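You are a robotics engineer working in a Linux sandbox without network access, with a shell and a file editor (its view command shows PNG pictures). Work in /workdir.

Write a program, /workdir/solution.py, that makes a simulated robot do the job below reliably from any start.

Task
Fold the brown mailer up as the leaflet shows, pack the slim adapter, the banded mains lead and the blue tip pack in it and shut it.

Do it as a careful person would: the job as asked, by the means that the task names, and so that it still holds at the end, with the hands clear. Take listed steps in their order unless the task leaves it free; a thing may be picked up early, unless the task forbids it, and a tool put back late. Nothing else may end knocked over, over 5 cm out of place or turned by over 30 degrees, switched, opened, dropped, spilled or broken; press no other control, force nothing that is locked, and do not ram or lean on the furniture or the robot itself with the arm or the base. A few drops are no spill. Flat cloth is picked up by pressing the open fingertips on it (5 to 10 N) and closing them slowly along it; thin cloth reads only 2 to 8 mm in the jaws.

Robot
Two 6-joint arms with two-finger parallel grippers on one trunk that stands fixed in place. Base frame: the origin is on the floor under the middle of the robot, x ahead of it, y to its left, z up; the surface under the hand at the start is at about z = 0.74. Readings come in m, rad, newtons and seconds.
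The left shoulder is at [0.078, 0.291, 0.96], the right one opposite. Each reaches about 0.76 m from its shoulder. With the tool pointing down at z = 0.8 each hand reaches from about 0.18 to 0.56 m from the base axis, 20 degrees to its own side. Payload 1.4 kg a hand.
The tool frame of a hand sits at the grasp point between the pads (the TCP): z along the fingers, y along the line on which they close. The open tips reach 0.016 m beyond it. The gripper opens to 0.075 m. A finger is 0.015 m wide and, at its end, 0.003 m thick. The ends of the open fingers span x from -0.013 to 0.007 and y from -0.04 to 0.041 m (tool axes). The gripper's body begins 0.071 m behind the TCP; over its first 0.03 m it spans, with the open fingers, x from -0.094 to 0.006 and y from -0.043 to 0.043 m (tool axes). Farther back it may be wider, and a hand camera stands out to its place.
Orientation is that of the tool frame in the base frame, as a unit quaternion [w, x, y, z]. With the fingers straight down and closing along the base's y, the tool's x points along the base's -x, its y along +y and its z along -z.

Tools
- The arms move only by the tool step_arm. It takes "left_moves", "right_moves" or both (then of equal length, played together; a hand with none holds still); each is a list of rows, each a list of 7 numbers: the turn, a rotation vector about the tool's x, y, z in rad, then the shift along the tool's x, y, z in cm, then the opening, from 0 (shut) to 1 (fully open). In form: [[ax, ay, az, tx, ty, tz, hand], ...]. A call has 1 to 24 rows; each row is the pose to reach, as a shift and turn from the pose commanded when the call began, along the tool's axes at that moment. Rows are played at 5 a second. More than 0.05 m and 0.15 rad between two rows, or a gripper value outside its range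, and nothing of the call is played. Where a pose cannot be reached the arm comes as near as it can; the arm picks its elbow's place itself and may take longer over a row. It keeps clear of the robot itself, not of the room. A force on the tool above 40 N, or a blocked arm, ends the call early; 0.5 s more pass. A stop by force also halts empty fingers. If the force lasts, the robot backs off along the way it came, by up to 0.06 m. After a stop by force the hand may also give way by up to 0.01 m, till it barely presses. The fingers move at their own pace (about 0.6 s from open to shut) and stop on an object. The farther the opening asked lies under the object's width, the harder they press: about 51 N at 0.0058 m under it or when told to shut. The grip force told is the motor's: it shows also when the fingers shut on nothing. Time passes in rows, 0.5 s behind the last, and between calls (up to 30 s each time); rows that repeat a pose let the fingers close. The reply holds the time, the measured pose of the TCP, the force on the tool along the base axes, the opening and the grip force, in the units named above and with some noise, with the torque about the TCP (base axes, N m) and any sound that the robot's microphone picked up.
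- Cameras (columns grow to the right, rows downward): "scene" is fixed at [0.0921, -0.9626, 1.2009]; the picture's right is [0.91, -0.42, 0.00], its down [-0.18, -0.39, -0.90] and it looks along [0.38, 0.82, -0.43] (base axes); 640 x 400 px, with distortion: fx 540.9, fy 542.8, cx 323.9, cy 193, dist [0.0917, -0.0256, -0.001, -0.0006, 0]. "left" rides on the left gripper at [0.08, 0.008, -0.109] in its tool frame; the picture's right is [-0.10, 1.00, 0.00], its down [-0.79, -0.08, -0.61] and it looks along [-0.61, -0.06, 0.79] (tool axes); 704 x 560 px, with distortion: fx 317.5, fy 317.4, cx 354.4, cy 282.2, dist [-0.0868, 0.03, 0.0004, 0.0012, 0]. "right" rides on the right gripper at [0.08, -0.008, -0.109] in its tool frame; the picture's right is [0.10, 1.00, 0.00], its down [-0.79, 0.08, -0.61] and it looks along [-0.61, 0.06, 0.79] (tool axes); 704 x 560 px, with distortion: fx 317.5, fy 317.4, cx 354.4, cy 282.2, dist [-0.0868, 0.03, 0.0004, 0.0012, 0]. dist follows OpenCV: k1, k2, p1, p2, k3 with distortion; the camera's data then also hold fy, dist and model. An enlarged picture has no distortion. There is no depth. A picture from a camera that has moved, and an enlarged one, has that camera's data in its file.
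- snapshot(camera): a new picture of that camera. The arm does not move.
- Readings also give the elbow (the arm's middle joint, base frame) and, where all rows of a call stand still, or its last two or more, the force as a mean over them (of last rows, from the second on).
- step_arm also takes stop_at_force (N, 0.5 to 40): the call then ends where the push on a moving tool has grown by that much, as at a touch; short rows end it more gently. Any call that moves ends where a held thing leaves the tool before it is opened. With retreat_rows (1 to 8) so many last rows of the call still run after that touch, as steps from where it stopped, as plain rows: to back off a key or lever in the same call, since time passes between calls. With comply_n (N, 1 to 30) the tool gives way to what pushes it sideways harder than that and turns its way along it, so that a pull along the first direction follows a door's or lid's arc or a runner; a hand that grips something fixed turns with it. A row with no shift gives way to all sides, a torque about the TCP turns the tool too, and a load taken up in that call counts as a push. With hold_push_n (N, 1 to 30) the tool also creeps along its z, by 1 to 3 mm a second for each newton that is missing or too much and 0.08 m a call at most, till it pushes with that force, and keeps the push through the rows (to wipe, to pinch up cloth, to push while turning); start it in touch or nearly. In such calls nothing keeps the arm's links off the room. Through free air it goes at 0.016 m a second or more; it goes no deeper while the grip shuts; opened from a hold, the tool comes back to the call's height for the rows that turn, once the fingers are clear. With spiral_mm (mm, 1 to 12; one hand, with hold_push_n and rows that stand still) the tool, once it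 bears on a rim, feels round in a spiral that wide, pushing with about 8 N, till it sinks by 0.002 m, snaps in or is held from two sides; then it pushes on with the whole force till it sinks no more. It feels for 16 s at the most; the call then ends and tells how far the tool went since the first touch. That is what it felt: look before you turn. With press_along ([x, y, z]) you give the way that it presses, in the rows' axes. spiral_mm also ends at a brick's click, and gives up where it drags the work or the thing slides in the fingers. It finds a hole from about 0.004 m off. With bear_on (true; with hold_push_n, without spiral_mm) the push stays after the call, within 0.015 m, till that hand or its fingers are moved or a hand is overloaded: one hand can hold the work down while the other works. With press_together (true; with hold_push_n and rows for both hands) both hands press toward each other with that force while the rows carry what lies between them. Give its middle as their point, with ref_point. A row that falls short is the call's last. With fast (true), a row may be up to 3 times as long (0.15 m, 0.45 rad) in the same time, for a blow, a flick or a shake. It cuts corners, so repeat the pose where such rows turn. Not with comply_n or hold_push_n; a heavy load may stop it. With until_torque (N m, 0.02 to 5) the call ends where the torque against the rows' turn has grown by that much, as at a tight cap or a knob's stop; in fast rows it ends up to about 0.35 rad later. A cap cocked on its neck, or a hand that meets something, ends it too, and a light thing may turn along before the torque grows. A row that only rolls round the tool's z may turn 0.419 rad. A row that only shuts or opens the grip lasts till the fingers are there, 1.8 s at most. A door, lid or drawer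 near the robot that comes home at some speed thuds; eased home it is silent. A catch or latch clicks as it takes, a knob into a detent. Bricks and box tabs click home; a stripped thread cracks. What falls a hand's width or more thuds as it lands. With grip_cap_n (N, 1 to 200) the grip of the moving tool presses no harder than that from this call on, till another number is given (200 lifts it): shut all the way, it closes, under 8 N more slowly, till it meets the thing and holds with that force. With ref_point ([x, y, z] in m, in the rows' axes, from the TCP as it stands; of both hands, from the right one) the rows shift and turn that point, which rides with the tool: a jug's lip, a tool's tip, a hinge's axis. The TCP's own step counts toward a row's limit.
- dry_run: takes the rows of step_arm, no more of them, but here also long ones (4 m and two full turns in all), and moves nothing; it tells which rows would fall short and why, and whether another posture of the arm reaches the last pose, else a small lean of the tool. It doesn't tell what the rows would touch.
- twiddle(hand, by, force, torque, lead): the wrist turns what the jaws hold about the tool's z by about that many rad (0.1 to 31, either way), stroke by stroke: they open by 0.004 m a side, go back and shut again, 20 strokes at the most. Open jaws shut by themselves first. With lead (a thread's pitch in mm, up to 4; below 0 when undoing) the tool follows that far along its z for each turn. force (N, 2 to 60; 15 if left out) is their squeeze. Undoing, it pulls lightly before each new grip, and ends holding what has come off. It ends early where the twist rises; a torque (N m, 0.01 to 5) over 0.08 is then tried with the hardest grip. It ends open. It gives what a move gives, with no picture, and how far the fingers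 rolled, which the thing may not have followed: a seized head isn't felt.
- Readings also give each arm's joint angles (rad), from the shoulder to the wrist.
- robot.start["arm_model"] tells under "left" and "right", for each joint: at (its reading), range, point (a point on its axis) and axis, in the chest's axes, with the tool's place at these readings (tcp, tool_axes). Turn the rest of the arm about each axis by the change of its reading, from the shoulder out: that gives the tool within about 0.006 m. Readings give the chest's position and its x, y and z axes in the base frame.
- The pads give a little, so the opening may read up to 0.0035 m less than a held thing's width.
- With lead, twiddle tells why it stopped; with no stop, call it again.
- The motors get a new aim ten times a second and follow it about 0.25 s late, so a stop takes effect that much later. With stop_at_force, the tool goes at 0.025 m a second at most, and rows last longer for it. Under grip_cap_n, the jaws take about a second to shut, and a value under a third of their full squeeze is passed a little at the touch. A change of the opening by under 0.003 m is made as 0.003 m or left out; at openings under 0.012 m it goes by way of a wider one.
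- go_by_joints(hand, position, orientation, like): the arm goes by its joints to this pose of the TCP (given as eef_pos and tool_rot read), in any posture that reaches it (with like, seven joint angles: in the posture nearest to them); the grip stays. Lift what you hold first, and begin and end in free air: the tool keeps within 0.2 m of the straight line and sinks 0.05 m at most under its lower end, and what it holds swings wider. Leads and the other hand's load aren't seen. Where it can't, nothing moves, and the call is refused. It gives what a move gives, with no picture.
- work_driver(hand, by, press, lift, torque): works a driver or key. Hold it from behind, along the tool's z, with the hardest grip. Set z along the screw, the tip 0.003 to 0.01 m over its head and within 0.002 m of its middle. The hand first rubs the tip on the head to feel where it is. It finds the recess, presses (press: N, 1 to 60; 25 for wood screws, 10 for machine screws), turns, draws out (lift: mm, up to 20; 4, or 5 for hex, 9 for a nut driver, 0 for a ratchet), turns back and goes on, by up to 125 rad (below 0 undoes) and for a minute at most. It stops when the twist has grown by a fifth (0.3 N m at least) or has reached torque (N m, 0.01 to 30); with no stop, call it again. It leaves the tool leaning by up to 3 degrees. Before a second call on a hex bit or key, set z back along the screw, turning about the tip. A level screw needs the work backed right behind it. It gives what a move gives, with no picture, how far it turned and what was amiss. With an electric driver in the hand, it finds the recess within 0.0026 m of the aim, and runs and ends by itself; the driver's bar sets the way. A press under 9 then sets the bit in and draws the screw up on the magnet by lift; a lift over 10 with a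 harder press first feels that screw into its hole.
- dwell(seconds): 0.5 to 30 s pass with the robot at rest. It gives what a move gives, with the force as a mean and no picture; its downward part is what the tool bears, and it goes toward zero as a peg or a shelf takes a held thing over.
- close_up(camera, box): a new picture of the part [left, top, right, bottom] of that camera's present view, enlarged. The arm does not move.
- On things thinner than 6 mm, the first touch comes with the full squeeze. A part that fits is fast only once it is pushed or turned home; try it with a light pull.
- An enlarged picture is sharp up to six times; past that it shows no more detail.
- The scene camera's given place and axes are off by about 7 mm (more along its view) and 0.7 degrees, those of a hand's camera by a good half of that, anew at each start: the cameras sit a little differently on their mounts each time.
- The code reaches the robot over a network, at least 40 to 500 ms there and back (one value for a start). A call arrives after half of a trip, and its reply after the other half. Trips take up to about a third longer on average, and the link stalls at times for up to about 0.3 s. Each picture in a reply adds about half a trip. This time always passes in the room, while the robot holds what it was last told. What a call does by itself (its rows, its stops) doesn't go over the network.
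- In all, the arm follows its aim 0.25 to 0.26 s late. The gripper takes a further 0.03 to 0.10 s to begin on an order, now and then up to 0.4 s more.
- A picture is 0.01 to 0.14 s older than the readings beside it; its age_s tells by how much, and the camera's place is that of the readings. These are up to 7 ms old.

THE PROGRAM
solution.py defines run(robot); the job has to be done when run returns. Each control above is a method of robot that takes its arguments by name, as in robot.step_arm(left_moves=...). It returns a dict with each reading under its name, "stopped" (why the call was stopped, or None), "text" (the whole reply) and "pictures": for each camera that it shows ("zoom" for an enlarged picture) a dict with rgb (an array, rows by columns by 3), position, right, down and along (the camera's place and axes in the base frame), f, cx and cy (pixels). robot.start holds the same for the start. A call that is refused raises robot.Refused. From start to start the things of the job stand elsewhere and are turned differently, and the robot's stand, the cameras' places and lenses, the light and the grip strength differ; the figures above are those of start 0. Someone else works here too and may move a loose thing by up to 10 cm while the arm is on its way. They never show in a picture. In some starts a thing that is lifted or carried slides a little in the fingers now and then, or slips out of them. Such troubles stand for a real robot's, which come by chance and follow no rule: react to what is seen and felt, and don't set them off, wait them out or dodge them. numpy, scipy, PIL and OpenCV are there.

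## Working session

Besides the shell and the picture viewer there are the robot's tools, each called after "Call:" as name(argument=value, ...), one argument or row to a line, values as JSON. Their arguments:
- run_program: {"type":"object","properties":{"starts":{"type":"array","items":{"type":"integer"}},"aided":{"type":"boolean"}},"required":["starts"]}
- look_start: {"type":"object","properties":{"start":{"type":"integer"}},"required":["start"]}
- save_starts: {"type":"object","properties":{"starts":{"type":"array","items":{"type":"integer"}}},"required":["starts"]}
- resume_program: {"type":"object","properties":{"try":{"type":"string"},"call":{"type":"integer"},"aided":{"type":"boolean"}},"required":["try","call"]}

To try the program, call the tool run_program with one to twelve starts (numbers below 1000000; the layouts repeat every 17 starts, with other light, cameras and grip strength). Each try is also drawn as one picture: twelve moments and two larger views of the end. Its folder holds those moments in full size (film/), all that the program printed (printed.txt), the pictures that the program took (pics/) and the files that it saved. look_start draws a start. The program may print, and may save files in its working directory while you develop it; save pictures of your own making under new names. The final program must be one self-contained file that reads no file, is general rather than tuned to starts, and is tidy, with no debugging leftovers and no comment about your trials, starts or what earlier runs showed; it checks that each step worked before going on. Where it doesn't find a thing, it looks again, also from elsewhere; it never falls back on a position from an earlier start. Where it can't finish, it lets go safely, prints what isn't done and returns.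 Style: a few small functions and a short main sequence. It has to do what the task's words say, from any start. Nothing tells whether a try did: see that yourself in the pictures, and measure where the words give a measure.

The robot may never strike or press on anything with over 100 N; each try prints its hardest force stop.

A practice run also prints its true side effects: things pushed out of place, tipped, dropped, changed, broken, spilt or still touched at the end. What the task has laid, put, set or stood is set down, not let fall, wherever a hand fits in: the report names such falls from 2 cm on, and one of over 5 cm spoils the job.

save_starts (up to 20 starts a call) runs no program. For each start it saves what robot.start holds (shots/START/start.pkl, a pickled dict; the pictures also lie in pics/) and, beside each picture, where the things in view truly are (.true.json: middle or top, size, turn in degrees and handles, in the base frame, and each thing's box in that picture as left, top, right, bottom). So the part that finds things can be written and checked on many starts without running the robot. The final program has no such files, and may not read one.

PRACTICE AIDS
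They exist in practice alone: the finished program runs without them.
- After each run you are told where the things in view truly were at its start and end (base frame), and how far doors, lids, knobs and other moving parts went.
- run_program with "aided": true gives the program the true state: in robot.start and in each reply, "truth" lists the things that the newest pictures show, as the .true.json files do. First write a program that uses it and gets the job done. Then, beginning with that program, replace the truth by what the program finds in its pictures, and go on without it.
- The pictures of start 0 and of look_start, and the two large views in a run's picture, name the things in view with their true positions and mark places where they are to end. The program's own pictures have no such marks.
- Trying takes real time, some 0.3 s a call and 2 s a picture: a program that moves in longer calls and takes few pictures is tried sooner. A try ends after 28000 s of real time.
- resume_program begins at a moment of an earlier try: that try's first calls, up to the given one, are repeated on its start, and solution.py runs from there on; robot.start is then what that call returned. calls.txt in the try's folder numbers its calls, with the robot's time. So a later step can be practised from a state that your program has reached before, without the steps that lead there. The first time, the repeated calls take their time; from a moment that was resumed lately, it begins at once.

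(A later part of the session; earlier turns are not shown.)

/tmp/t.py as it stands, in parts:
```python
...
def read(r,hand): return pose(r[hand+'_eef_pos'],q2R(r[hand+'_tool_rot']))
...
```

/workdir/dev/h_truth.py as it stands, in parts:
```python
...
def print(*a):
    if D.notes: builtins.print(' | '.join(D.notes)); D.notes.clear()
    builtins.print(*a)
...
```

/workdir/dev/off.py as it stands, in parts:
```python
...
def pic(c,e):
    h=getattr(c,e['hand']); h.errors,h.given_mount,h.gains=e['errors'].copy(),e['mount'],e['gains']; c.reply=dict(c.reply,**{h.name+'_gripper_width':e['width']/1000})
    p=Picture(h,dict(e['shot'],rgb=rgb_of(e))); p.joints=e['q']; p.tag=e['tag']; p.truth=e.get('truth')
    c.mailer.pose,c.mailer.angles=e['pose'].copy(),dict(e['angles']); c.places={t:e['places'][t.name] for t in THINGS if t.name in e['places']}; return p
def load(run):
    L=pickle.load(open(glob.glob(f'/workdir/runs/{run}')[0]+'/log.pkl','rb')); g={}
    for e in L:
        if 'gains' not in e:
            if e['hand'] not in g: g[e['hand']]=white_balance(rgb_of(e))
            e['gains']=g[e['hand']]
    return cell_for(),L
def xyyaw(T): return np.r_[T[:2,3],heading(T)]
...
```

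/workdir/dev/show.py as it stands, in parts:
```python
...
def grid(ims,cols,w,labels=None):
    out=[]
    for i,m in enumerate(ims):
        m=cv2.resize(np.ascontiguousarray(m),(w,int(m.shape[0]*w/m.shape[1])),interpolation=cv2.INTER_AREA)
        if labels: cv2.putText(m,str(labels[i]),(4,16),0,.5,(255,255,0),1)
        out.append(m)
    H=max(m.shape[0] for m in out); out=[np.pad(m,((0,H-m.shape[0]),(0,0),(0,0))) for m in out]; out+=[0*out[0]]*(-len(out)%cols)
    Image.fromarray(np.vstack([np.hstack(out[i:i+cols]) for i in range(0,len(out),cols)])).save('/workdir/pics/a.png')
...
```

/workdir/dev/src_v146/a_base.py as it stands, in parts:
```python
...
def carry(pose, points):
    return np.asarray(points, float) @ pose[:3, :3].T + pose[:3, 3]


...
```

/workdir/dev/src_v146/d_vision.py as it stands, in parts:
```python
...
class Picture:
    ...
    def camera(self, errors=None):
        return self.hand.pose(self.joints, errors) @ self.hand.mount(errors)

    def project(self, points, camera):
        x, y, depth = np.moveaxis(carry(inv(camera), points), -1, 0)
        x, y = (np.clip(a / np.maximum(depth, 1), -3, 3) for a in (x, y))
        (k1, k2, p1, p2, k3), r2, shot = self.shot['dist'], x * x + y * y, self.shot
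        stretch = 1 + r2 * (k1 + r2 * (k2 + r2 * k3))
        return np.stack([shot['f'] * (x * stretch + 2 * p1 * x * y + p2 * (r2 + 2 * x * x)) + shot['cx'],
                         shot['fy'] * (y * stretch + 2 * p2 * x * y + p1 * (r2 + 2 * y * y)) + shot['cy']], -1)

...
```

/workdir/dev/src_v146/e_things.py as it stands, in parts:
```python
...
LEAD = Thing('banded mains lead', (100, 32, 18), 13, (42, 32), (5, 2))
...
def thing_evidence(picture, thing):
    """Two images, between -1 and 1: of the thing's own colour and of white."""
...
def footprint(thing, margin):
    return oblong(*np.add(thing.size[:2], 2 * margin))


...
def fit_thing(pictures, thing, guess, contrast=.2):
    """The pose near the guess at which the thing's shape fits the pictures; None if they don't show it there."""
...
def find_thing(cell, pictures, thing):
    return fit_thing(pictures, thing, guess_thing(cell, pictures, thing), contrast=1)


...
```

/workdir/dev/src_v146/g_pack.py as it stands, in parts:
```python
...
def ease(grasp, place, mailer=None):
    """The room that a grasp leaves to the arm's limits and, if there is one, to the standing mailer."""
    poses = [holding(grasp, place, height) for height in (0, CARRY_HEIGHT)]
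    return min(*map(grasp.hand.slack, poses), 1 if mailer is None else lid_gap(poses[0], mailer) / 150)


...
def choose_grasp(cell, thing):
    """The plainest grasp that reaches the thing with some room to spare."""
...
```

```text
truly, at the start (base frame, m): brown mailer middle [0.428, 0.16, 0.741], turned -78.0 degrees; slim adapter middle [0.454, 0.442, 0.753], turned -30.0 degrees; brown mailer inside top [0.432, 0.161, 0.743], turned -78.0 degrees; banded mains lead middle [0.571, 0.463, 0.749], turned 120.0 degrees; blue tip pack middle [0.37, -0.227, 0.749], turned 23.0 degrees; brown mailer right front ear middle [0.361, 0.013, 0.741], turned to -0.0 degrees (shut 90.0, open 0.0); brown mailer left inner wall middle [0.383, 0.367, 0.741], turned to 0.0 degrees (shut 90.0, open 0.0); brown mailer left wall top middle [0.39, 0.331, 0.741], turned to 0.0 degrees (shut 90.0, open 0.0); brown mailer front wall middle [0.332, 0.139, 0.741], turned to 0.0 degrees (shut 90.0, open 0.0); brown mailer left outer wall middle [0.398, 0.294, 0.741], turned to 0.0 degrees (shut 90.0, open 0.0); brown mailer left front ear middle [0.306, 0.265, 0.741], turned to -0.0 degrees (shut 90.0, open 0.0); brown mailer right outer wall middle [0.457, 0.026, 0.741], turned to 0.0 degrees (shut 90.0, open 0.0); brown mailer right wall top middle [0.465, -0.011, 0.741], turned to 0.0 degrees (shut 90.0, open 0.0); brown mailer right inner wall middle [0.473, -0.047, 0.741], turned to 0.0 degrees (shut 90.0, open 0.0); brown mailer left back ear middle [0.495, 0.306, 0.741], turned to 0.0 degrees (shut 90.0, open 0.0); tape measure middle [0.495, 0.625, 0.773], turned -20.0 degrees
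truly, at the end (base frame, m): brown mailer middle [0.428, 0.16, 0.741], turned -78.0 degrees; brown mailer inside top [0.432, 0.161, 0.743], turned -78.0 degrees; banded mains lead middle [0.571, 0.463, 0.749], turned 120.0 degrees; blue tip pack middle [0.37, -0.227, 0.749], turned 23.0 degrees; brown mailer left front ear middle [0.306, 0.265, 0.741], turned to -0.0 degrees (shut 90.0, open 0.0); brown mailer front wall middle [0.332, 0.139, 0.741], turned to 0.0 degrees (shut 90.0, open 0.0); brown mailer left outer wall middle [0.398, 0.294, 0.741], turned to 0.0 degrees (shut 90.0, open 0.0); brown mailer left wall top middle [0.39, 0.331, 0.741], turned to 0.0 degrees (shut 90.0, open 0.0); brown mailer left inner wall middle [0.383, 0.367, 0.741], turned to 0.0 degrees (shut 90.0, open 0.0); brown mailer right front ear middle [0.361, 0.013, 0.741], turned to -0.0 degrees (shut 90.0, open 0.0); brown mailer right inner wall middle [0.473, -0.047, 0.741], turned to 0.0 degrees (shut 90.0, open 0.0); brown mailer left back ear middle [0.495, 0.306, 0.741], turned to 0.0 degrees (shut 90.0, open 0.0); brown mailer right wall top middle [0.465, -0.011, 0.741], turned to 0.0 degrees (shut 90.0, open 0.0); brown mailer right outer wall middle [0.457, 0.026, 0.741], turned to 0.0 degrees (shut 90.0, open 0.0); brown mailer back wall middle [0.524, 0.181, 0.741], turned to -0.0 degrees (shut 90.0, open 0.0); brown mailer left lid wing middle [0.593, 0.317, 0.741], turned to 0.0 degrees (shut 90.0, open 0.0)
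truly, parts that move: brown mailer right front ear turns from 90 (shut) to 0 (open) degrees: -0 at the start, -0 to -0 on the way, -0 at the end; brown mailer left inner wall turns from 90 (shut) to 0 (open) degrees: 0 at the start, 0 to 0 on the way, 0 at the end; brown mailer left wall top turns from 90 (shut) to 0 (open) degrees: 0 at the start, 0 to 0 on the way, 0 at the end; brown mailer front wall turns from 90 (shut) to 0 (open) degrees: 0 at the start, 0 to 0 on the way, 0 at the end; brown mailer left outer wall turns from 90 (shut) to 0 (open) degrees: 0 at the start, 0 to 0 on the way, 0 at the end; brown mailer left front ear turns from 90 (shut) to 0 (open) degrees: -0 at the start, -0 to -0 on the way, -0 at the end; brown mailer right outer wall turns from 90 (shut) to 0 (open) degrees: 0 at the start, 0 to 0 on the way, 0 at the end; brown mailer right wall top turns from 90 (shut) to 0 (open) degrees: 0 at the start, 0 to 0 on the way, 0 at the end
cal 0.4
variant 0 28 -12 6 
set adapter 29 180,-25,15,0 ok off 6,-4,-179 tilt0 | close_in failed lead 35 572,472,116>574,472,118 | close_in failed lead 41 574,472,118>574,472,118 | close_in failed lead 47 574,472,118>574,473,119 | close_in failed lead 53 574,473,119>575,474,120 | close_in failed lead 61 575,474,120>572,472,118 | close_in failed lead 67 572,472,118>575,472,118 | close_in failed lead 73 575,472,118>574,472,118 | close_in failed lead 79 574,472,118>573,473,118
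Stopped because could not park the banded mains lead. The mailer is not folded, not packed, not shut.
t 144 calls 84 real 297

start 43: the program ran to its end; ended at 1051 s after 572 calls; force stops 0; side effects: none; picture: runs/148_start43/film.png
truly, at the start (base frame, m): brown mailer middle [0.352, -0.076, 0.741], turned -104.0 degrees; slim adapter middle [0.37, 0.348, 0.753], turned -65.0 degrees; brown mailer inside top [0.356, -0.077, 0.743], turned -104.0 degrees; banded mains lead middle [0.645, 0.092, 0.749], turned 14.0 degrees; blue tip pack middle [0.432, -0.449, 0.749], turned -12.0 degrees; tape measure middle [0.495, 0.475, 0.773], turned -20.0 degrees; brown mailer right outer wall middle [0.319, -0.21, 0.741], turned to 0.0 degrees (shut 90.0, open 0.0); brown mailer right front ear middle [0.227, -0.178, 0.741], turned to -0.0 degrees (shut 90.0, open 0.0); brown mailer right wall top middle [0.31, -0.246, 0.741], turned to 0.0 degrees (shut 90.0, open 0.0); brown mailer front wall middle [0.257, -0.053, 0.741], turned to 0.0 degrees (shut 90.0, open 0.0); brown mailer right inner wall middle [0.301, -0.282, 0.741], turned to 0.0 degrees (shut 90.0, open 0.0); brown mailer right back ear middle [0.415, -0.225, 0.741], turned to 0.0 degrees (shut 90.0, open 0.0); brown mailer back wall middle [0.447, -0.1, 0.741], turned to -0.0 degrees (shut 90.0, open 0.0); fifteen volt lead middle [0.375, 0.745, 0.743]; brown mailer left front ear middle [0.289, 0.072, 0.741], turned to -0.0 degrees (shut 90.0, open 0.0); brown mailer left outer wall middle [0.385, 0.057, 0.741], turned to 0.0 degrees (shut 90.0, open 0.0)
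truly, at the end (base frame, m): brown mailer right wall top middle [0.383, -0.102, 0.81], turned to 83.4 degrees (shut 90.0, open 0.0); brown mailer left wall top middle [0.38, 0.099, 0.809], turned to 92.1 degrees (shut 90.0, open 0.0); brown mailer right front ear middle [0.347, -0.102, 0.775], turned to 89.6 degrees (shut 90.0, open 0.0); brown mailer right outer wall middle [0.383, -0.105, 0.776], turned to 89.6 degrees (shut 90.0, open 0.0); brown mailer left front ear middle [0.344, 0.098, 0.775], turned to 89.6 degrees (shut 90.0, open 0.0); brown mailer right lid wing middle [0.383, -0.091, 0.782], turned to 94.5 degrees (shut 90.0, open 0.0); brown mailer right inner wall middle [0.383, -0.098, 0.777], turned to 96.0 degrees (shut 90.0, open 0.0); brown mailer left outer wall middle [0.38, 0.102, 0.776], turned to 89.6 degrees (shut 90.0, open 0.0); brown mailer left lid wing middle [0.381, 0.089, 0.782], turned to 94.4 degrees (shut 90.0, open 0.0); brown mailer left inner wall middle [0.38, 0.095, 0.776], turned to 87.3 degrees (shut 90.0, open 0.0); brown mailer lid middle [0.382, -0.001, 0.807], turned to 91.5 degrees (shut 90.0, open 0.0); brown mailer front wall middle [0.317, -0.002, 0.775], turned to 89.3 degrees (shut 90.0, open 0.0); brown mailer tuck flap middle [0.32, -0.002, 0.774], turned to 88.1 degrees (shut 90.0, open 0.0); brown mailer back wall middle [0.445, 0.0, 0.776], turned to 90.6 degrees (shut 90.0, open 0.0); tape measure middle [0.495, 0.475, 0.773], turned -20.0 degrees; sticky notes middle [0.69, 0.34, 0.765], turned -104.0 degrees
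truly, parts that move: brown mailer right outer wall turns from 90 (shut) to 0 (open) degrees: 0 at the start, -0.1 to 90.4 on the way, 89.6 at the end; brown mailer right front ear turns from 90 (shut) to 0 (open) degrees: -0 at the start, -77.6 to 163.2 on the way, 89.6 at the end; brown mailer right wall top turns from 90 (shut) to 0 (open) degrees: 0 at the start, -1.1 to 85.4 on the way, 83.4 at the end; brown mailer front wall turns from 90 (shut) to 0 (open) degrees: 0 at the start, 0 to 161.2 on the way, 89.3 at the end; brown mailer right inner wall turns from 90 (shut) to 0 (open) degrees: 0 at the start, 0 to 112.5 on the way, 96 at the end; brown mailer right back ear turns from 90 (shut) to 0 (open) degrees: 0 at the start, -0.1 to 172 on the way, 89.6 at the end; brown mailer back wall turns from 90 (shut) to 0 (open) degrees: -0 at the start, -0.1 to 91.3 on the way, 90.6 at the end; brown mailer left front ear turns from 90 (shut) to 0 (open) degrees: -0 at the start, -77.6 to 159.9 on the way, 89.6 at the end
cal 0.5
variant 2 -8 -18 -6 
set adapter 29 180,-25,15,0 ok off -4,3,-179 tilt0 | set lead 45 0,-25,45,0 ok off 3,-2,3 tilt0 | drag -63,4,8 | cal 0.6
station 377,-18 at 380,-25,-96 gauge 4,-1,0 [6, 7]
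2 riw16 | 3 rbe15 !f0 | 4 f6 liw15 !f0 | 5 lbe12 !f0 | 6 f11 | 7 f42 | 7#1 f88 rfe-38 lfe-36 | 8 f80 rfe88 | 9 f76 lfe85 | 10 f88 | 11 rbe92 | 12 lbe92 | 13 b91 | 13 floor40 f84 b-0 row52 rwt5 riw98 ERR 0,-11,0 !b91 !rwt42 !riw63 | 13#1 floor-0 b88 moved 10,-14,-3 ERR 6,2,0 !row41 !rwt44 !riw65
  SHORT 13.fold_side:r 323 right hand out of reach, : row 1 (row 1: the arm would meet the robot's body; short by 0.007 m and 0.0 rad)
fold_side: right hand out of reach, approached as far as the arm can: row 1 (row 1: the arm would meet the robot's body; short by 0.007 m and 0.0 rad)
13#1 floor36 b-2 row40 rwt95 riw10 ERR 1,-9,0 !b40 !rwt44 !riw65 | 13#2 floor1 b88 moved -2,-6,-3 !rwt44 !riw65 | 361 click, click | 13#2 row90 rwt60 riw95 !riw101 | 14 floor3 b85 | 403 click, click | 14 floor-1 b88 low90 lwt63 liw101 moved 3,9,0 | 15  !riw102 | 16  !rwt84 !lwt93 !liw87 | set adapter 463 180,-25,15,0 ok off -2,-2,-179 tilt0 | 17  !rwt84 !lwt93 !liw87 | set lead 483 0,-25,15,0 NO off 2,2,-2 tilt0 | 18  !rwt84 !lwt93 !liw87 | set pack 503 180,0,15,0 ok off 0,0,-180 tilt0 | 19  !rwt84 !lwt93 !liw87 | 20 rwg62 lwg59 !rwt84 !lwt92 !liw87 | 21  !rwt84 !lwt92 !liw87 | 22 t58 !rwt84 !lwt92 !liw87 | 23 l94 t99 !t89 !rwt83 !lwt92 !liw87 | 24 l94 !t88 !rwt83 !lwt92 !liw87
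The mailer is folded, packed and shut.
t 1050 calls 572 real 2360

start 44: the program ran to its end; ended at 1037 s after 594 calls; force stops 1, the hardest at 40 N; side effects: none; picture: runs/148_start44/film.png
truly, at the start (base frame, m): brown mailer middle [0.269, 0.052, 0.741], turned -103.0 degrees; slim adapter middle [0.318, 0.469, 0.753], turned 101.0 degrees; brown mailer inside top [0.273, 0.051, 0.743], turned -103.0 degrees; banded mains lead middle [0.508, 0.243, 0.749], turned 123.0 degrees; blue tip pack middle [0.32, -0.291, 0.749], turned 89.0 degrees; brown mailer left inner wall middle [0.317, 0.258, 0.741], turned to 0.0 degrees (shut 90.0, open 0.0); brown mailer left wall top middle [0.309, 0.222, 0.741], turned to 0.0 degrees (shut 90.0, open 0.0); brown mailer right outer wall middle [0.238, -0.082, 0.741], turned to 0.0 degrees (shut 90.0, open 0.0); brown mailer left outer wall middle [0.3, 0.186, 0.741], turned to 0.0 degrees (shut 90.0, open 0.0); brown mailer back wall middle [0.365, 0.03, 0.741], turned to -0.0 degrees (shut 90.0, open 0.0); brown mailer right back ear middle [0.334, -0.095, 0.741], turned to 0.0 degrees (shut 90.0, open 0.0); brown mailer right wall top middle [0.23, -0.119, 0.741], turned to 0.0 degrees (shut 90.0, open 0.0); brown mailer front wall middle [0.174, 0.074, 0.741], turned to 0.0 degrees (shut 90.0, open 0.0); brown mailer left back ear middle [0.392, 0.155, 0.741], turned to 0.0 degrees (shut 90.0, open 0.0); brown mailer right front ear middle [0.146, -0.052, 0.741], turned to -0.0 degrees (shut 90.0, open 0.0); brown mailer left front ear middle [0.204, 0.199, 0.741], turned to -0.0 degrees (shut 90.0, open 0.0)
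truly, at the end (base frame, m): brown mailer right wall top middle [0.357, -0.019, 0.81], turned to 89.0 degrees (shut 90.0, open 0.0); brown mailer left wall top middle [0.354, 0.182, 0.81], turned to 88.8 degrees (shut 90.0, open 0.0); brown mailer right front ear middle [0.321, -0.019, 0.775], turned to 89.6 degrees (shut 90.0, open 0.0); brown mailer left front ear middle [0.318, 0.181, 0.775], turned to 89.6 degrees (shut 90.0, open 0.0); brown mailer right outer wall middle [0.357, -0.022, 0.776], turned to 89.6 degrees (shut 90.0, open 0.0); brown mailer right lid wing middle [0.357, -0.009, 0.782], turned to 93.1 degrees (shut 90.0, open 0.0); brown mailer left outer wall middle [0.354, 0.185, 0.776], turned to 89.6 degrees (shut 90.0, open 0.0); brown mailer left lid wing middle [0.355, 0.172, 0.782], turned to 93.4 degrees (shut 90.0, open 0.0); brown mailer right inner wall middle [0.357, -0.015, 0.776], turned to 90.4 degrees (shut 90.0, open 0.0); brown mailer left inner wall middle [0.354, 0.178, 0.776], turned to 90.6 degrees (shut 90.0, open 0.0); brown mailer lid middle [0.356, 0.081, 0.807], turned to 91.2 degrees (shut 90.0, open 0.0); brown mailer front wall middle [0.291, 0.08, 0.775], turned to 89.3 degrees (shut 90.0, open 0.0); brown mailer tuck flap middle [0.294, 0.08, 0.774], turned to 88.4 degrees (shut 90.0, open 0.0); brown mailer back wall middle [0.419, 0.082, 0.776], turned to 90.9 degrees (shut 90.0, open 0.0); tape measure middle [0.395, 0.575, 0.773], turned -20.0 degrees; leaflet middle [0.557, -0.369, 0.873], turned -93.0 degrees
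truly, parts that move: brown mailer left inner wall turns from 90 (shut) to 0 (open) degrees: 0 at the start, 0 to 99.4 on the way, 90.6 at the end; brown mailer left wall top turns from 90 (shut) to 0 (open) degrees: 0 at the start, -1.1 to 99.4 on the way, 88.8 at the end; brown mailer right outer wall turns from 90 (shut) to 0 (open) degrees: 0 at the start, -0.1 to 90.4 on the way, 89.6 at the end; brown mailer left outer wall turns from 90 (shut) to 0 (open) degrees: 0 at the start, -0.1 to 90.4 on the way, 89.6 at the end; brown mailer back wall turns from 90 (shut) to 0 (open) degrees: -0 at the start, -0.1 to 91.9 on the way, 90.9 at the end; brown mailer right back ear turns from 90 (shut) to 0 (open) degrees: 0 at the start, -0.1 to 172 on the way, 89.6 at the end; brown mailer right wall top turns from 90 (shut) to 0 (open) degrees: 0 at the start, -1.2 to 98.3 on the way, 89 at the end; brown mailer front wall turns from 90 (shut) to 0 (open) degrees: 0 at the start, 0 to 161 on the way, 89.3 at the end
cal 0.4
variant 2 -8 -18 -6 
set adapter 30 0,-25,15,0 ok off -4,-2,-1 tilt0 | set lead 46 180,-25,15,0 ok off 5,1,2 tilt0 | set pack 62 180,0,15,0 ok off 3,3,0 tilt0 | drag -30,73,8 | cal 0.6 | drag 4,-1,4 | cal 0.6
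station 357,62 at 361,63,-98 gauge 12,-1,-1 [8, 10, 10]
2 riw15 | 3 rbe10 | 3#1 rbe20 | 4 f1 liw16 | 5 lbe12 | 5#1 lbe22 | 6 f10 | 7 f43 | 7#1 f86 rfe-36 lfe-36 | 8 f80 rfe86 | 9 f76 lfe86 | 10 f87 | STOP 281 5 (right hand): the force on the tool passed its limit 
fold_back_ear: stopped in row 5 (right hand): the force on the tool passed its limit at 40 N (the readings are from after the stop); the commanded pose is now the measured one
11 rbe20 | 11#1 rbe92 | 12 lbe92 | 13 b89 | 373 click, click | 13 row89 rwt80 riw80 moved -2,2,-2 !riw99 | 14 b88 !riw99 | 414 click, click | 14 low90 lwt68 liw100 moved 1,10,0 ERR -1,6,0 !riw98 | 15  !riw97 | 16  !riw90 !lwt89 !liw90 | set adapter 476 0,-25,15,0 ok off 3,-1,-1 tilt0 | 17  !riw90 !lwt89 !liw90 | set lead 496 180,-25,15,0 ok off -1,-2,0 tilt0 | 18  !riw90 !lwt89 !liw90 | close_in failed pack 508 326,-470,90>276,-418,90 | set pack 525 180,0,15,0 ok off 1,-1,-1 tilt0 | 19#1  !riw90 !lwt89 !liw90 | 20 rwg59 lwg59 !riw90 !lwt89 !liw90 | 21  !riw90 !lwt89 !liw90 | 22 t58 !t67 !riw90 !lwt89 !liw91 | 23 l98 t98 !l90 !t90 !riw90 !lwt89 !liw91 | 24 l90 !t88 !riw90 !lwt89 !liw91
The mailer is folded, packed and shut.
t 1037 calls 594 real 2280

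start 45: the program ran to its end; ended at 1029 s after 602 calls; force stops 1, the hardest at 40 N; side effects: none; picture: runs/148_start45/film.png
truly, at the start (base frame, m): brown mailer middle [0.439, -0.039, 0.741], turned -54.0 degrees; slim adapter middle [0.465, 0.253, 0.753], turned -102.0 degrees; brown mailer inside top [0.442, -0.036, 0.743], turned -54.0 degrees; banded mains lead middle [0.601, 0.313, 0.749], turned -100.0 degrees; blue tip pack middle [0.418, -0.324, 0.749], turned -166.0 degrees; brown mailer front wall middle [0.359, -0.096, 0.741], turned to 0.0 degrees (shut 90.0, open 0.0); brown mailer left front ear middle [0.285, 0.009, 0.741], turned to -0.0 degrees (shut 90.0, open 0.0); brown mailer right front ear middle [0.436, -0.2, 0.741], turned to -0.0 degrees (shut 90.0, open 0.0); brown mailer left outer wall middle [0.358, 0.073, 0.741], turned to 0.0 degrees (shut 90.0, open 0.0); brown mailer left wall top middle [0.336, 0.103, 0.741], turned to 0.0 degrees (shut 90.0, open 0.0); brown mailer right outer wall middle [0.519, -0.15, 0.741], turned to 0.0 degrees (shut 90.0, open 0.0); brown mailer back wall middle [0.518, 0.019, 0.741], turned to -0.0 degrees (shut 90.0, open 0.0); brown mailer left inner wall middle [0.314, 0.133, 0.741], turned to 0.0 degrees (shut 90.0, open 0.0); brown mailer right wall top middle [0.541, -0.18, 0.741], turned to 0.0 degrees (shut 90.0, open 0.0); brown mailer left back ear middle [0.441, 0.122, 0.741], turned to 0.0 degrees (shut 90.0, open 0.0); tape measure middle [0.495, 0.475, 0.773], turned -20.0 degrees
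truly, at the end (base frame, m): brown mailer left wall top middle [0.396, 0.1, 0.81], turned to 86.5 degrees (shut 90.0, open 0.0); brown mailer right wall top middle [0.393, -0.101, 0.81], turned to 86.6 degrees (shut 90.0, open 0.0); brown mailer left front ear middle [0.36, 0.1, 0.775], turned to 89.6 degrees (shut 90.0, open 0.0); brown mailer right front ear middle [0.357, -0.1, 0.775], turned to 89.6 degrees (shut 90.0, open 0.0); brown mailer left lid wing middle [0.396, 0.09, 0.782], turned to 92.5 degrees (shut 90.0, open 0.0); brown mailer left outer wall middle [0.396, 0.103, 0.776], turned to 89.6 degrees (shut 90.0, open 0.0); brown mailer right outer wall middle [0.393, -0.104, 0.776], turned to 89.6 degrees (shut 90.0, open 0.0); brown mailer right lid wing middle [0.394, -0.091, 0.782], turned to 93.1 degrees (shut 90.0, open 0.0); brown mailer left inner wall middle [0.396, 0.096, 0.776], turned to 92.9 degrees (shut 90.0, open 0.0); brown mailer right inner wall middle [0.393, -0.097, 0.776], turned to 92.7 degrees (shut 90.0, open 0.0); brown mailer lid middle [0.395, -0.001, 0.807], turned to 91.2 degrees (shut 90.0, open 0.0); brown mailer front wall middle [0.33, 0.0, 0.775], turned to 89.3 degrees (shut 90.0, open 0.0); brown mailer tuck flap middle [0.333, 0.0, 0.774], turned to 88.5 degrees (shut 90.0, open 0.0); brown mailer back wall middle [0.458, -0.001, 0.776], turned to 91.0 degrees (shut 90.0, open 0.0); tape measure middle [0.495, 0.475, 0.773], turned -20.0 degrees; sticky notes middle [0.69, 0.34, 0.765], turned -104.0 degrees
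truly, parts that move: brown mailer front wall turns from 90 (shut) to 0 (open) degrees: 0 at the start, 0 to 161.1 on the way, 89.3 at the end; brown mailer left front ear turns from 90 (shut) to 0 (open) degrees: -0 at the start, -77.2 to 162 on the way, 89.6 at the end; brown mailer right front ear turns from 90 (shut) to 0 (open) degrees: -0 at the start, -77.2 to 164 on the way, 89.6 at the end; brown mailer left outer wall turns from 90 (shut) to 0 (open) degrees: 0 at the start, -0.1 to 90.4 on the way, 89.6 at the end; brown mailer left wall top turns from 90 (shut) to 0 (open) degrees: 0 at the start, -1.1 to 99 on the way, 86.5 at the end; brown mailer right outer wall turns from 90 (shut) to 0 (open) degrees: 0 at the start, -0.1 to 90.4 on the way, 89.6 at the end; brown mailer back wall turns from 90 (shut) to 0 (open) degrees: -0 at the start, -0.1 to 91.1 on the way, 91 at the end; brown mailer left inner wall turns from 90 (shut) to 0 (open) degrees: 0 at the start, 0 to 108.4 on the way, 92.9 at the end
cal 0.4
variant 2 -8 -18 -6 
set adapter 29 0,-25,15,0 ok off 0,2,-180 tilt0 | set lead 45 0,-25,15,8 ok off -8,2,178 tilt0 | set pack 61 0,0,15,0 ok off -1,-2,-180 tilt0 | drag -48,-37,-42 | cal 0.7 | drag -8,-24,-8 | cal 0.7 | drag -2,-10,-3 | cal 0.6
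station 377,-18 at 383,-18,-94 gauge -4,3,0 [8, 10, 10, 10]
2 riw15 | 3 rbe14 | 4 f0 liw15 | 5 lbe14 | 6 f2 | 6#1 f10 | 7 f45 | 7#1 f87 rfe-37 lfe-37 | 8 f81 rfe86 | 9 f74 lfe86 | 10 f88 | STOP 295 6 (right hand): the force on the tool passed its limit 
fold_back_ear: stopped in row 6 (right hand): the force on the tool passed its limit at 40 N (the readings are from after the stop); the commanded pose is now the measured one
11 rbe16 moved -15,-2,-2 | 11#1 rbe90 | 12 lbe92 | 13 b90 | 388 click, click | 13 row90 rwt64 riw98 moved 0,3,-2 | 14 b90 | 431 click, click | 14 low90 lwt66 liw101 | 15  | 16  !rwt87 !lwt87 !liw93 | set adapter 491 0,-25,15,0 ok off 2,1,180 tilt0 | 17  !rwt87 !lwt87 !liw93 | set lead 512 180,-25,15,0 NO off -8,-3,179 tilt0 | 18  !rwt87 !lwt87 !liw93 | set pack 533 0,0,15,0 ok off 4,0,-179 tilt0 | 19  ERR 0,6,0 !rwt87 !lwt87 !liw93 | 20 rwg59 lwg60 !rwt87 !lwt87 !liw93 | 21  !rwt87 !lwt86 !liw93 | 22 t59 !rwt87 !lwt86 !liw93 | 23 l98 t99 !l89 !t91 !rwt87 !lwt86 !liw93 | 24 l92 !t88 !rwt87 !lwt86 !liw93
The mailer is folded, packed and shut.
t 1029 calls 602 real 2275
```

```bash
cd /workdir; sed -n 42,132p src/e_things.py; cat dev/show.py; cat dev/mv.py; cd dev; python3 mv.py 148_start42 28 50
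```

```text
def thing_stencil(thing, step):
    """What those two images, seen from above, should show round the thing's middle; a perfect match scores 1."""
    half = int(thing.size[0] / step)
    along, across = np.abs(np.mgrid[-half:half + 1, -half:half + 1]) * 2 * step

    def within(length, width, *_):
        return np.clip((length - along) / step / 2 + .5, 0, 1) * np.clip((width - across) / step / 2 + .5, 0, 1)

    body, patch = within(*thing.size), within(*thing.patch) * any(thing.patch)
    dark, belt = body - patch, within(*np.add(thing.size, 36)) - body
    belt /= belt.sum()
    stencil = np.dstack([dark / dark.sum() - belt, patch / dark.sum() - belt * patch.max() / 2])
    return cv2.GaussianBlur((stencil / np.abs(stencil).sum()).astype(np.float32), (0, 0), 2.5 / step)


def cover(pose, corners):
    """The map's cells under a polygon."""
    cells = (carry(pose, np.pad(corners, ((0, 0), (0, 1))))[:, :2] - (MAP_X[0], MAP_Y[0])) / CELL
    empty = np.zeros((len(MAP_X), len(MAP_Y)), np.uint8)
    return cv2.fillPoly(empty, [np.round(cells[:, ::-1]).astype(np.int32)], 1) > 0


def oblong(length, width):
    return np.array([(1, 1), (-1, 1), (-1, -1), (1, -1)]) * (length, width) / 2


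def footprint(thing, margin):
    return oblong(*np.add(thing.size[:2], 2 * margin))


def guess_thing(cell, pictures, thing):
    """The pose on the map that looks most like the thing."""
    evidence, seen = 0, 0
    for p in pictures:
        body, white = thing_evidence(p, thing)
        evidence += np.dstack([p.from_above(body, thing.size[2] / 2), p.from_above(white, thing.size[2])])
        seen += p.from_above(p.clear, thing.size[2] / 2)
    evidence /= np.maximum(seen, 1)[..., None]
    for other, place in cell.places.items():
        if {thing, other} == {ADAPTER, LEAD}:
            evidence[cover(place, footprint(other, 4))] = -1
    return best_match(evidence, thing_stencil(thing, CELL), range(0, 180, 6))[1]


def in_sight(picture, place):
    """1 where a picture can show what lies at this place: in the mailer, that is through its opening."""
    mailer = picture.hand.cell.mailer
    if not mailer.holds(place):
        return picture.clear
    opening = carry(mailer.pose, np.c_[oblong(190, 124), np.full(4, WALL)])
    pixels = picture.project(opening, picture.camera()).astype(np.int32)
    return picture.clear * cv2.fillConvexPoly(np.zeros_like(picture.clear), pixels, 1)


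def fit_thing(pictures, thing, guess, contrast=.2):
    """The pose near the guess at which the thing's shape fits the pictures; None if they don't show it there."""
    cameras, clears = [p.camera() for p in pictures], [in_sight(p, guess) for p in pictures]
    bodies = [thing_evidence(p, thing)[0] * clear for p, clear in zip(pictures, clears)]
    shape = np.vstack([oblong(*thing.size[:2] - thing.bevel * cut) for cut in 2 * np.eye(2)])
    belt, top = footprint(thing, 12), thing.size[2]
    boxed = pictures[0].hand.cell.mailer.holds(guess)      # in the mailer its sides mirror the card
    patch = oblong(*thing.patch), (top / 2, top) if thing is LEAD else (top,)

    def under(images, pose, corners, heights=(.8 * top * boxed, top)):
        block = carry(pose, [(x, y, z) for x, y in corners for z in heights])
        return sum(sum_within(image, [p.project(block, camera)]) for p, camera, image in zip(pictures, cameras, images))

    def moved(x):
        return guess @ frame((*x[:2], 0), turn(Z, x[2]))

    def likeness(x):
        return under(bodies, moved(x), shape) - 1.5 * under(bodies, moved(x), *patch)

    pose = moved(climb(likeness, np.zeros(3), np.array([8, 8, 8]), 4))
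    white, inside, around = (np.array([under(images, pose, *part) for images in (bodies, clears)])
                             for part in (patch, [shape], [belt]))
    white, inside, around = (dark / (seen + 50) for dark, seen in (white, inside - white, around - inside))
    stands_out = inside > .2 - .4 * boxed and inside - around > contrast
    return pose if stands_out and (white < inside - .5 or thing is PACK) else None


def find_thing(cell, pictures, thing):
    return fit_thing(pictures, thing, guess_thing(cell, pictures, thing), contrast=1)


def agree(a, b, shift, degrees):
    """Whether two poses on the table are alike, but for a half turn."""
    step = inv(a) @ b
    return norm(step[:2, 3]) < shift and abs((heading(step) + 90) % 180 - 90) < degrees
import sys,pickle,glob,numpy as np,cv2
from PIL import Image
def grid(ims,cols,w,labels=None):
    out=[]
    for i,m in enumerate(ims):
        m=cv2.resize(np.ascontiguousarray(m),(w,int(m.shape[0]*w/m.shape[1])),interpolation=cv2.INTER_AREA)
        if labels: cv2.putText(m,str(labels[i]),(4,16),0,.5,(255,255,0),1)
        out.append(m)
    H=max(m.shape[0] for m in out); out=[np.pad(m,((0,H-m.shape[0]),(0,0),(0,0))) for m in out]; out+=[0*out[0]]*(-len(out)%cols)
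    Image.fromarray(np.vstack([np.hstack(out[i:i+cols]) for i in range(0,len(out),cols)])).save('/workdir/pics/a.png')
if __name__=='__main__':
    L=pickle.load(open(glob.glob(f'/workdir/runs/{sys.argv[1]}/log.pkl')[0],'rb')); L=eval('L'+sys.argv[4]) if len(sys.argv)>4 else L
    grid([cv2.imdecode(e['shot']['rgb'],1)[:430] for e in L],int(sys.argv[2]),int(sys.argv[3]),[f"{e['tag']} {e['hand']}" for e in L])
import sys,pickle,glob,numpy as np
I=lambda a:','.join(str(int(round(v))) for v in np.atleast_1d(a))
short=lambda n:''.join(w[0] for w in n.split())+('g' if 'wing' in n else '')
ref={}; box=None; only=sys.argv[-1][1] if sys.argv[-1] in('-l','-r') else None; a=sys.argv[:-1] if only else sys.argv
for m in pickle.load(open(glob.glob(f'/workdir/runs/{a[1]}/moves.pkl')[0],'rb')):
    ch={n:v for n,v in (m[4] if len(m)>4 else {}).items() if abs(v-ref.get(n,0))>2.5}; ref.update(ch)
    if (int(a[2])<=m[1]<=int(a[3]) if len(a)>3 else m[0].startswith(tuple(a[2].split(',')))):
        b=I(m[5]) if len(m)>5 else ''
        print(m[1],*[f"{h[0]}({I(v['where'])}) e({I(v.get('miss',[]))}) {'r('+I(v['rot'])+') ' if 'rot' in v else ''}w{v['width']:.1f} F({I(v['force'])})" for h,v in m[3].items() if not only or h[0]==only],'' if b==box else f'[{b}]',*[f'{short(n)}{v:.0f}' for n,v in ch.items()]); box=b
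28 l(330,-42,116) e(1,1,1) r(0,0,0) w54.0 F(0,0,-3) [5,-6,-1]
30 l(126,-84,172) e(0,1,2) r(0,0,-1) w74.9 F(-4,1,-2) 
31 l(127,-85,172) e(-1,-1,2) r(0,0,0) w74.9 F(-4,2,-1) 
32 l(293,195,100) e(0,-3,-13) r(-2,0,0) w59.7 F(-1,0,0) 
34 l(291,198,105) e(0,0,-8) r(-1,0,0) w59.7 F(3,2,1) 
36 l(128,-87,168) e(1,-3,-2) r(0,0,2) w74.9 F(3,1,0) 
37 l(128,-88,168) e(0,-3,-2) r(-1,0,0) w74.9 F(2,0,1) 
38 l(294,198,104) e(2,-2,-9) r(-1,0,0) w59.7 F(4,1,2) 
40 l(293,196,102) e(2,-3,-11) r(-2,0,0) w59.7 F(4,1,0) 
42 l(126,-84,170) e(-1,0,0) r(0,0,2) w74.9 F(3,1,1) 
43 l(126,-85,170) e(-2,-1,0) r(0,0,0) w74.9 F(3,2,0) 
44 l(293,196,99) e(0,-3,-14) r(-2,0,0) w59.7 F(0,0,0) 
46 l(291,199,104) e(1,-1,-9) r(-1,0,0) w59.7 F(4,1,1) 
48 l(128,-88,169) e(0,-4,-1) r(0,0,2) w74.9 F(2,0,1) 
49 l(128,-89,169) e(0,-5,-1) r(0,0,0) w74.9 F(3,1,0) 
50 l(293,196,96) e(0,-3,-17) r(-2,0,0) w59.7 F(3,2,0) 
```

```bash
cd /workdir/dev; cat > t72.py <<'E'
exec(open('off.py').read())
c,L=load('148_start42')
ims=[]
for e in L:
    if e['call']<30 or e['call']>48: continue
    p=pic(c,e); g=c.places[LEAD]; cam=p.camera()
    r=fit_thing([p],LEAD,g); r0=fit_thing([p],LEAD,g,contrast=-9); f=find_thing(c,[p],LEAD)
    print(e['call'],xyyaw(g),*(None if x is None else xyyaw(x) for x in (r,r0,f)))
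    im=p.shot['rgb'].copy()
    for T,col in (g,(255,0,0)),(r0,(0,255,0)):
        if T is not None:
            px=p.project(carry(T,np.c_[footprint(LEAD,0),np.full(4,12)]),cam); cv2.polylines(im,[px.astype(np.int32)],True,col,1)
    ims.append(im[:430])
    if len(ims)<3: b=thing_evidence(p,LEAD)[0]*p.clear; ims.append(np.repeat((127+127*b).astype(np.uint8)[:430,:,None],3,2))
grid(ims[:6],2,704)
E
python3 t72.py
```

```text
33 [572. 472. 116.] [540.7  472.31 116.  ] [540.7  472.31 116.  ] [540.27 471.54 112.  ]
35 [572. 472. 116.] [574.02 472.43 117.5 ] [574.02 472.43 117.5 ] [573.52 472.3  118.  ]
39 [573.52 472.3  118.  ] [544.93 470.69 114.  ] [544.93 470.69 114.  ] [544.77 470.67 114.5 ]
41 [573.52 472.3  118.  ] [573.52 472.3  118.  ] [573.52 472.3  118.  ] [573.52 472.3  118.  ]
45 [573.52 472.3  118.  ] [541.78 471.28 117.5 ] [541.78 471.28 117.5 ] [539.83 471.29 111.5 ]
47 [573.52 472.3  118.  ] [573.52 472.3  117.  ] [573.52 472.3  117.  ] [574.13 473.23 119.  ]
```

View /workdir/pics/a.png

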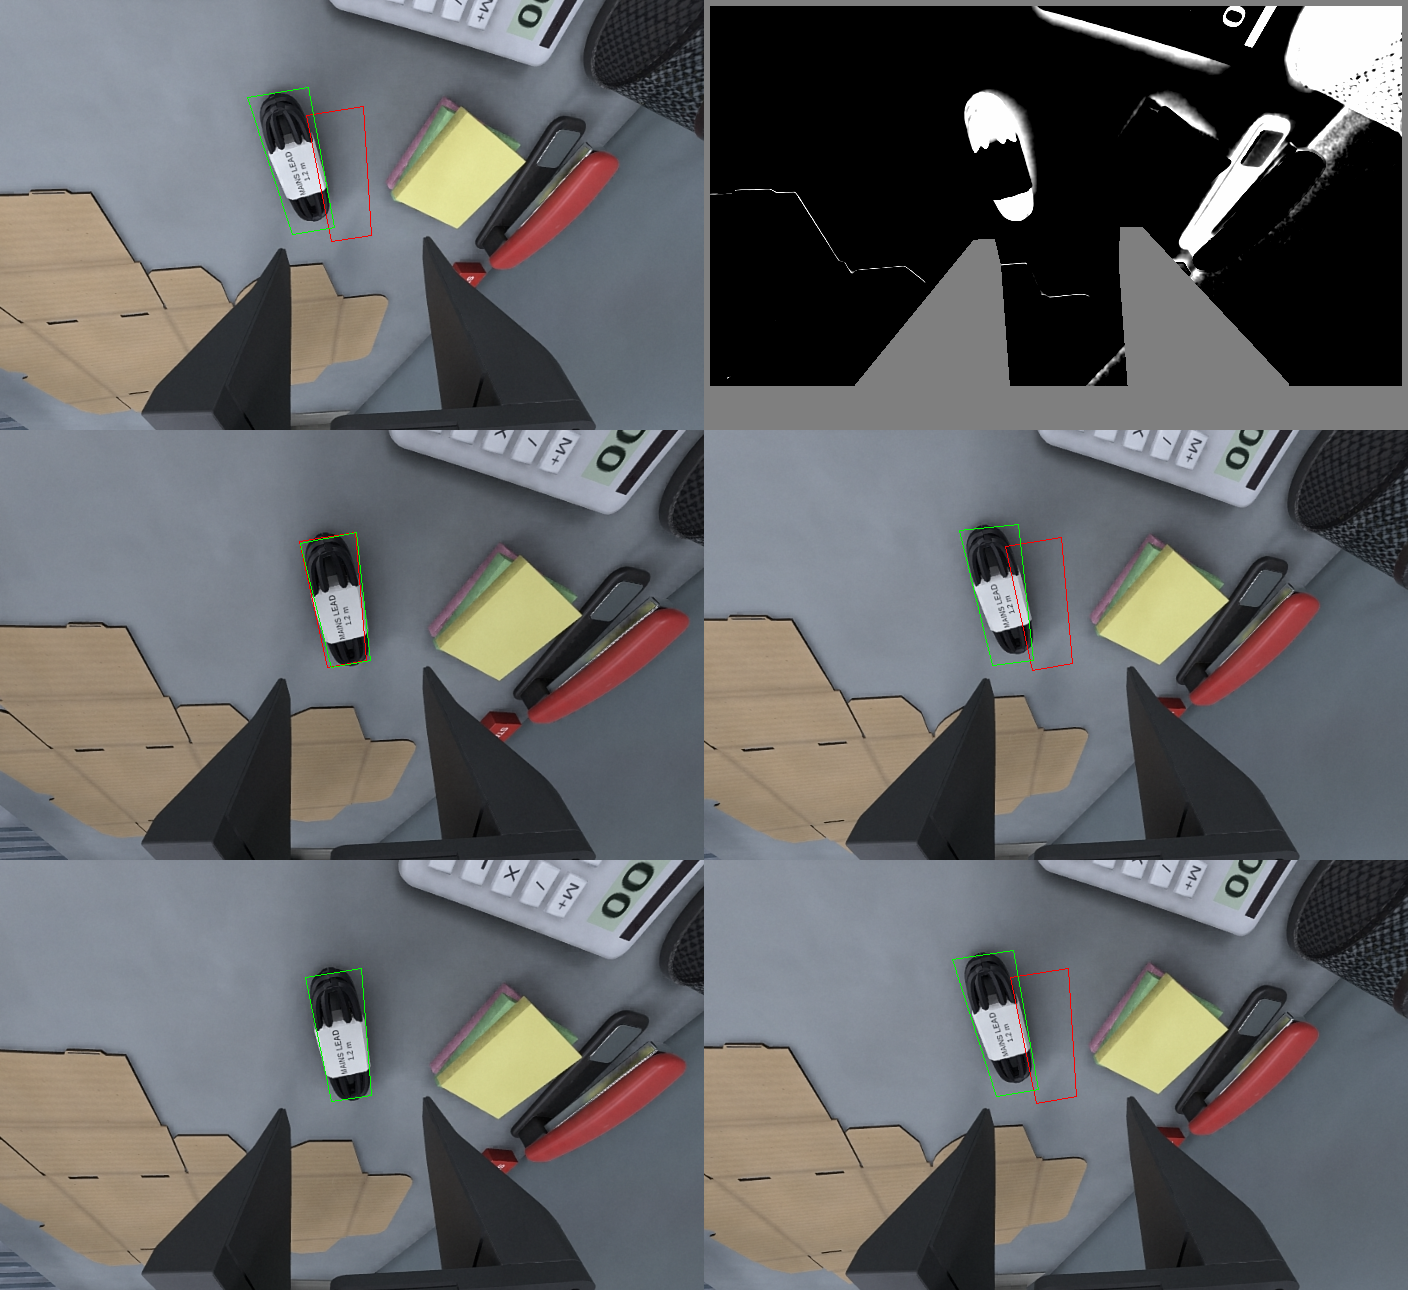

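```bash
cd /workdir/dev; cat > t73.py <<'E'
exec(open('off.py').read())
np.set_printoptions(precision=3)
c,L=load('148_start42')
for e in L:
    if e['call']<15 or e['call']>48: continue
    p=pic(c,e); cam=p.camera()
    print(e['call'],e['q'],e['shot'].get('age_s'),cam[:3,3].round(1),cam[:3,2],np.array(e['shot']['position']),np.array(e['shot']['along']))
print(choose_grasp(c,LEAD)[2:], ease(choose_grasp(c,LEAD),c.places[LEAD]), c.left.errors)
for m in pickle.load(open('/workdir/runs/148_start42/moves.pkl','rb')):
    if 30<m[1]<41: print(m[1],m[2],{k:v for k,v in m[3]['left'].items() if k in('dq','travel')} if 'left' in m[3] else '')
E
python3 t73.py; sed -n 28,42p ../runs/148_start42/calls.txt;  sed -n 26,42p ../runs/139_start42/calls.txt
```

```text
17 [-0.382  0.567  1.561  0.932  1.398 -0.828] 0.093 [345.9 517.4 947.1] [ 0.665 -0.433 -0.608] [0.341 0.506 0.956] [ 0.636 -0.409 -0.655]
19 [-0.385  0.666  1.66   0.735  1.395 -0.859] 0.092 [350.9 521.9 885.8] [ 0.655 -0.45  -0.607] [0.344 0.51  0.894] [ 0.627 -0.426 -0.652]
21 [-0.385  0.731  1.691  0.638  1.397 -0.859] 0.084 [352.4 522.5 854.1] [ 0.656 -0.448 -0.607] [0.345 0.511 0.862] [ 0.628 -0.426 -0.651]
29 [-0.548  0.225  2.036  0.808  1.824  1.04 ] 0.093 [309.  374.9 947. ] [ 0.065  0.798 -0.599] [0.317 0.357 0.951] [-0.003  0.792 -0.61 ]
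33 [-0.342  1.198  0.498  1.391  1.353 -1.417] 0.093 [511.2 584.  932.2] [ 0.354 -0.708 -0.61 ] [0.51  0.576 0.942] [ 0.346 -0.693 -0.632]
35 [-0.342  1.198  0.478  1.398  1.353 -1.42 ] 0.098 [512.8 584.4 937.2] [ 0.36  -0.706 -0.61 ] [0.51  0.576 0.942] [ 0.346 -0.694 -0.632]
39 [-0.345  1.192  0.496  1.382  1.356 -1.389] 0.091 [509.  584.8 935.7] [ 0.382 -0.696 -0.609] [0.507 0.577 0.941] [ 0.366 -0.683 -0.632]
41 [-0.346  1.194  0.498  1.385  1.355 -1.391] 0.08 [508.4 584.8 933.9] [ 0.377 -0.698 -0.609] [0.506 0.576 0.939] [ 0.361 -0.685 -0.632]
45 [-0.342  1.197  0.503  1.38   1.357 -1.383] 0.086 [508.5 583.  931.3] [ 0.377 -0.697 -0.61 ] [0.508 0.576 0.941] [ 0.371 -0.681 -0.632]
47 [-0.343  1.193  0.494  1.379  1.356 -1.386] 0.079 [510.  583.8 935.7] [ 0.383 -0.695 -0.608] [0.507 0.575 0.94 ] [ 0.368 -0.682 -0.632]
(180, -25, 15, -8) 0.17704108437247856 [-9.524  1.208 -4.803 -0.001 -0.02   0.001 -0.02  -0.003 -0.026 -0.031 -0.019 -0.058  0.713 -0.645  9.    -0.005 -0.001 -0.002]
31 54.6 {'dq': array([ 0.002, -0.001, -0.006,  0.008, -0.001, -0.   ]), 'travel': array([ 1.,  1., -1.,  1., -1., -1.])}
32 57.7 {'dq': array([ 0.001,  0.043, -0.035,  0.022,  0.003,  0.005]), 'travel': array([-1.,  1., -1.,  1., -1., -1.])}
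34 59.3 {'dq': array([ 0.001,  0.043, -0.055,  0.029,  0.003,  0.002]), 'travel': array([-1.,  1., -1.,  1., -1., -1.])}
36 63.2 {'dq': array([ 0.002, -0.   ,  0.008,  0.001, -0.006, -0.033]), 'travel': array([ 1., -1.,  1.,  1.,  1.,  1.])}
37 64.7 {'dq': array([ 0.002, -0.   ,  0.008,  0.002, -0.   ,  0.007]), 'travel': array([ 1., -1.,  1.,  1.,  1.,  1.])}
38 68.1 {'dq': array([-0.004,  0.038, -0.04 ,  0.024, -0.   , -0.005]), 'travel': array([-1.,  1., -1.,  1., -1., -1.])}
40 69.7 {'dq': array([-0.005,  0.04 , -0.038,  0.027, -0.002, -0.007]), 'travel': array([-1.,  1., -1.,  1., -1., -1.])}
28 49.3 s step_arm
29 49.5 s snapshot
30 53.0 s step_arm
31 54.6 s step_arm
32 57.7 s step_arm
33 57.9 s snapshot
34 59.3 s step_arm
35 59.5 s snapshot
36 63.2 s step_arm
37 64.7 s step_arm
38 68.1 s step_arm
39 68.3 s snapshot
40 69.7 s step_arm
41 70.0 s snapshot
42 73.5 s step_arm
26 46.3 s step_arm
27 47.8 s step_arm
28 49.9 s step_arm
29 50.2 s snapshot
30 53.8 s step_arm
31 55.5 s step_arm
32 58.6 s step_arm
33 58.8 s snapshot
34 61.0 s step_arm
35 61.2 s snapshot
36 63.3 s step_arm
37 63.5 s snapshot
38 65.3 s step_arm
39 68.4 s step_arm
40 69.8 s step_arm
41 73.8 s step_arm
42 76.1 s step_arm
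```

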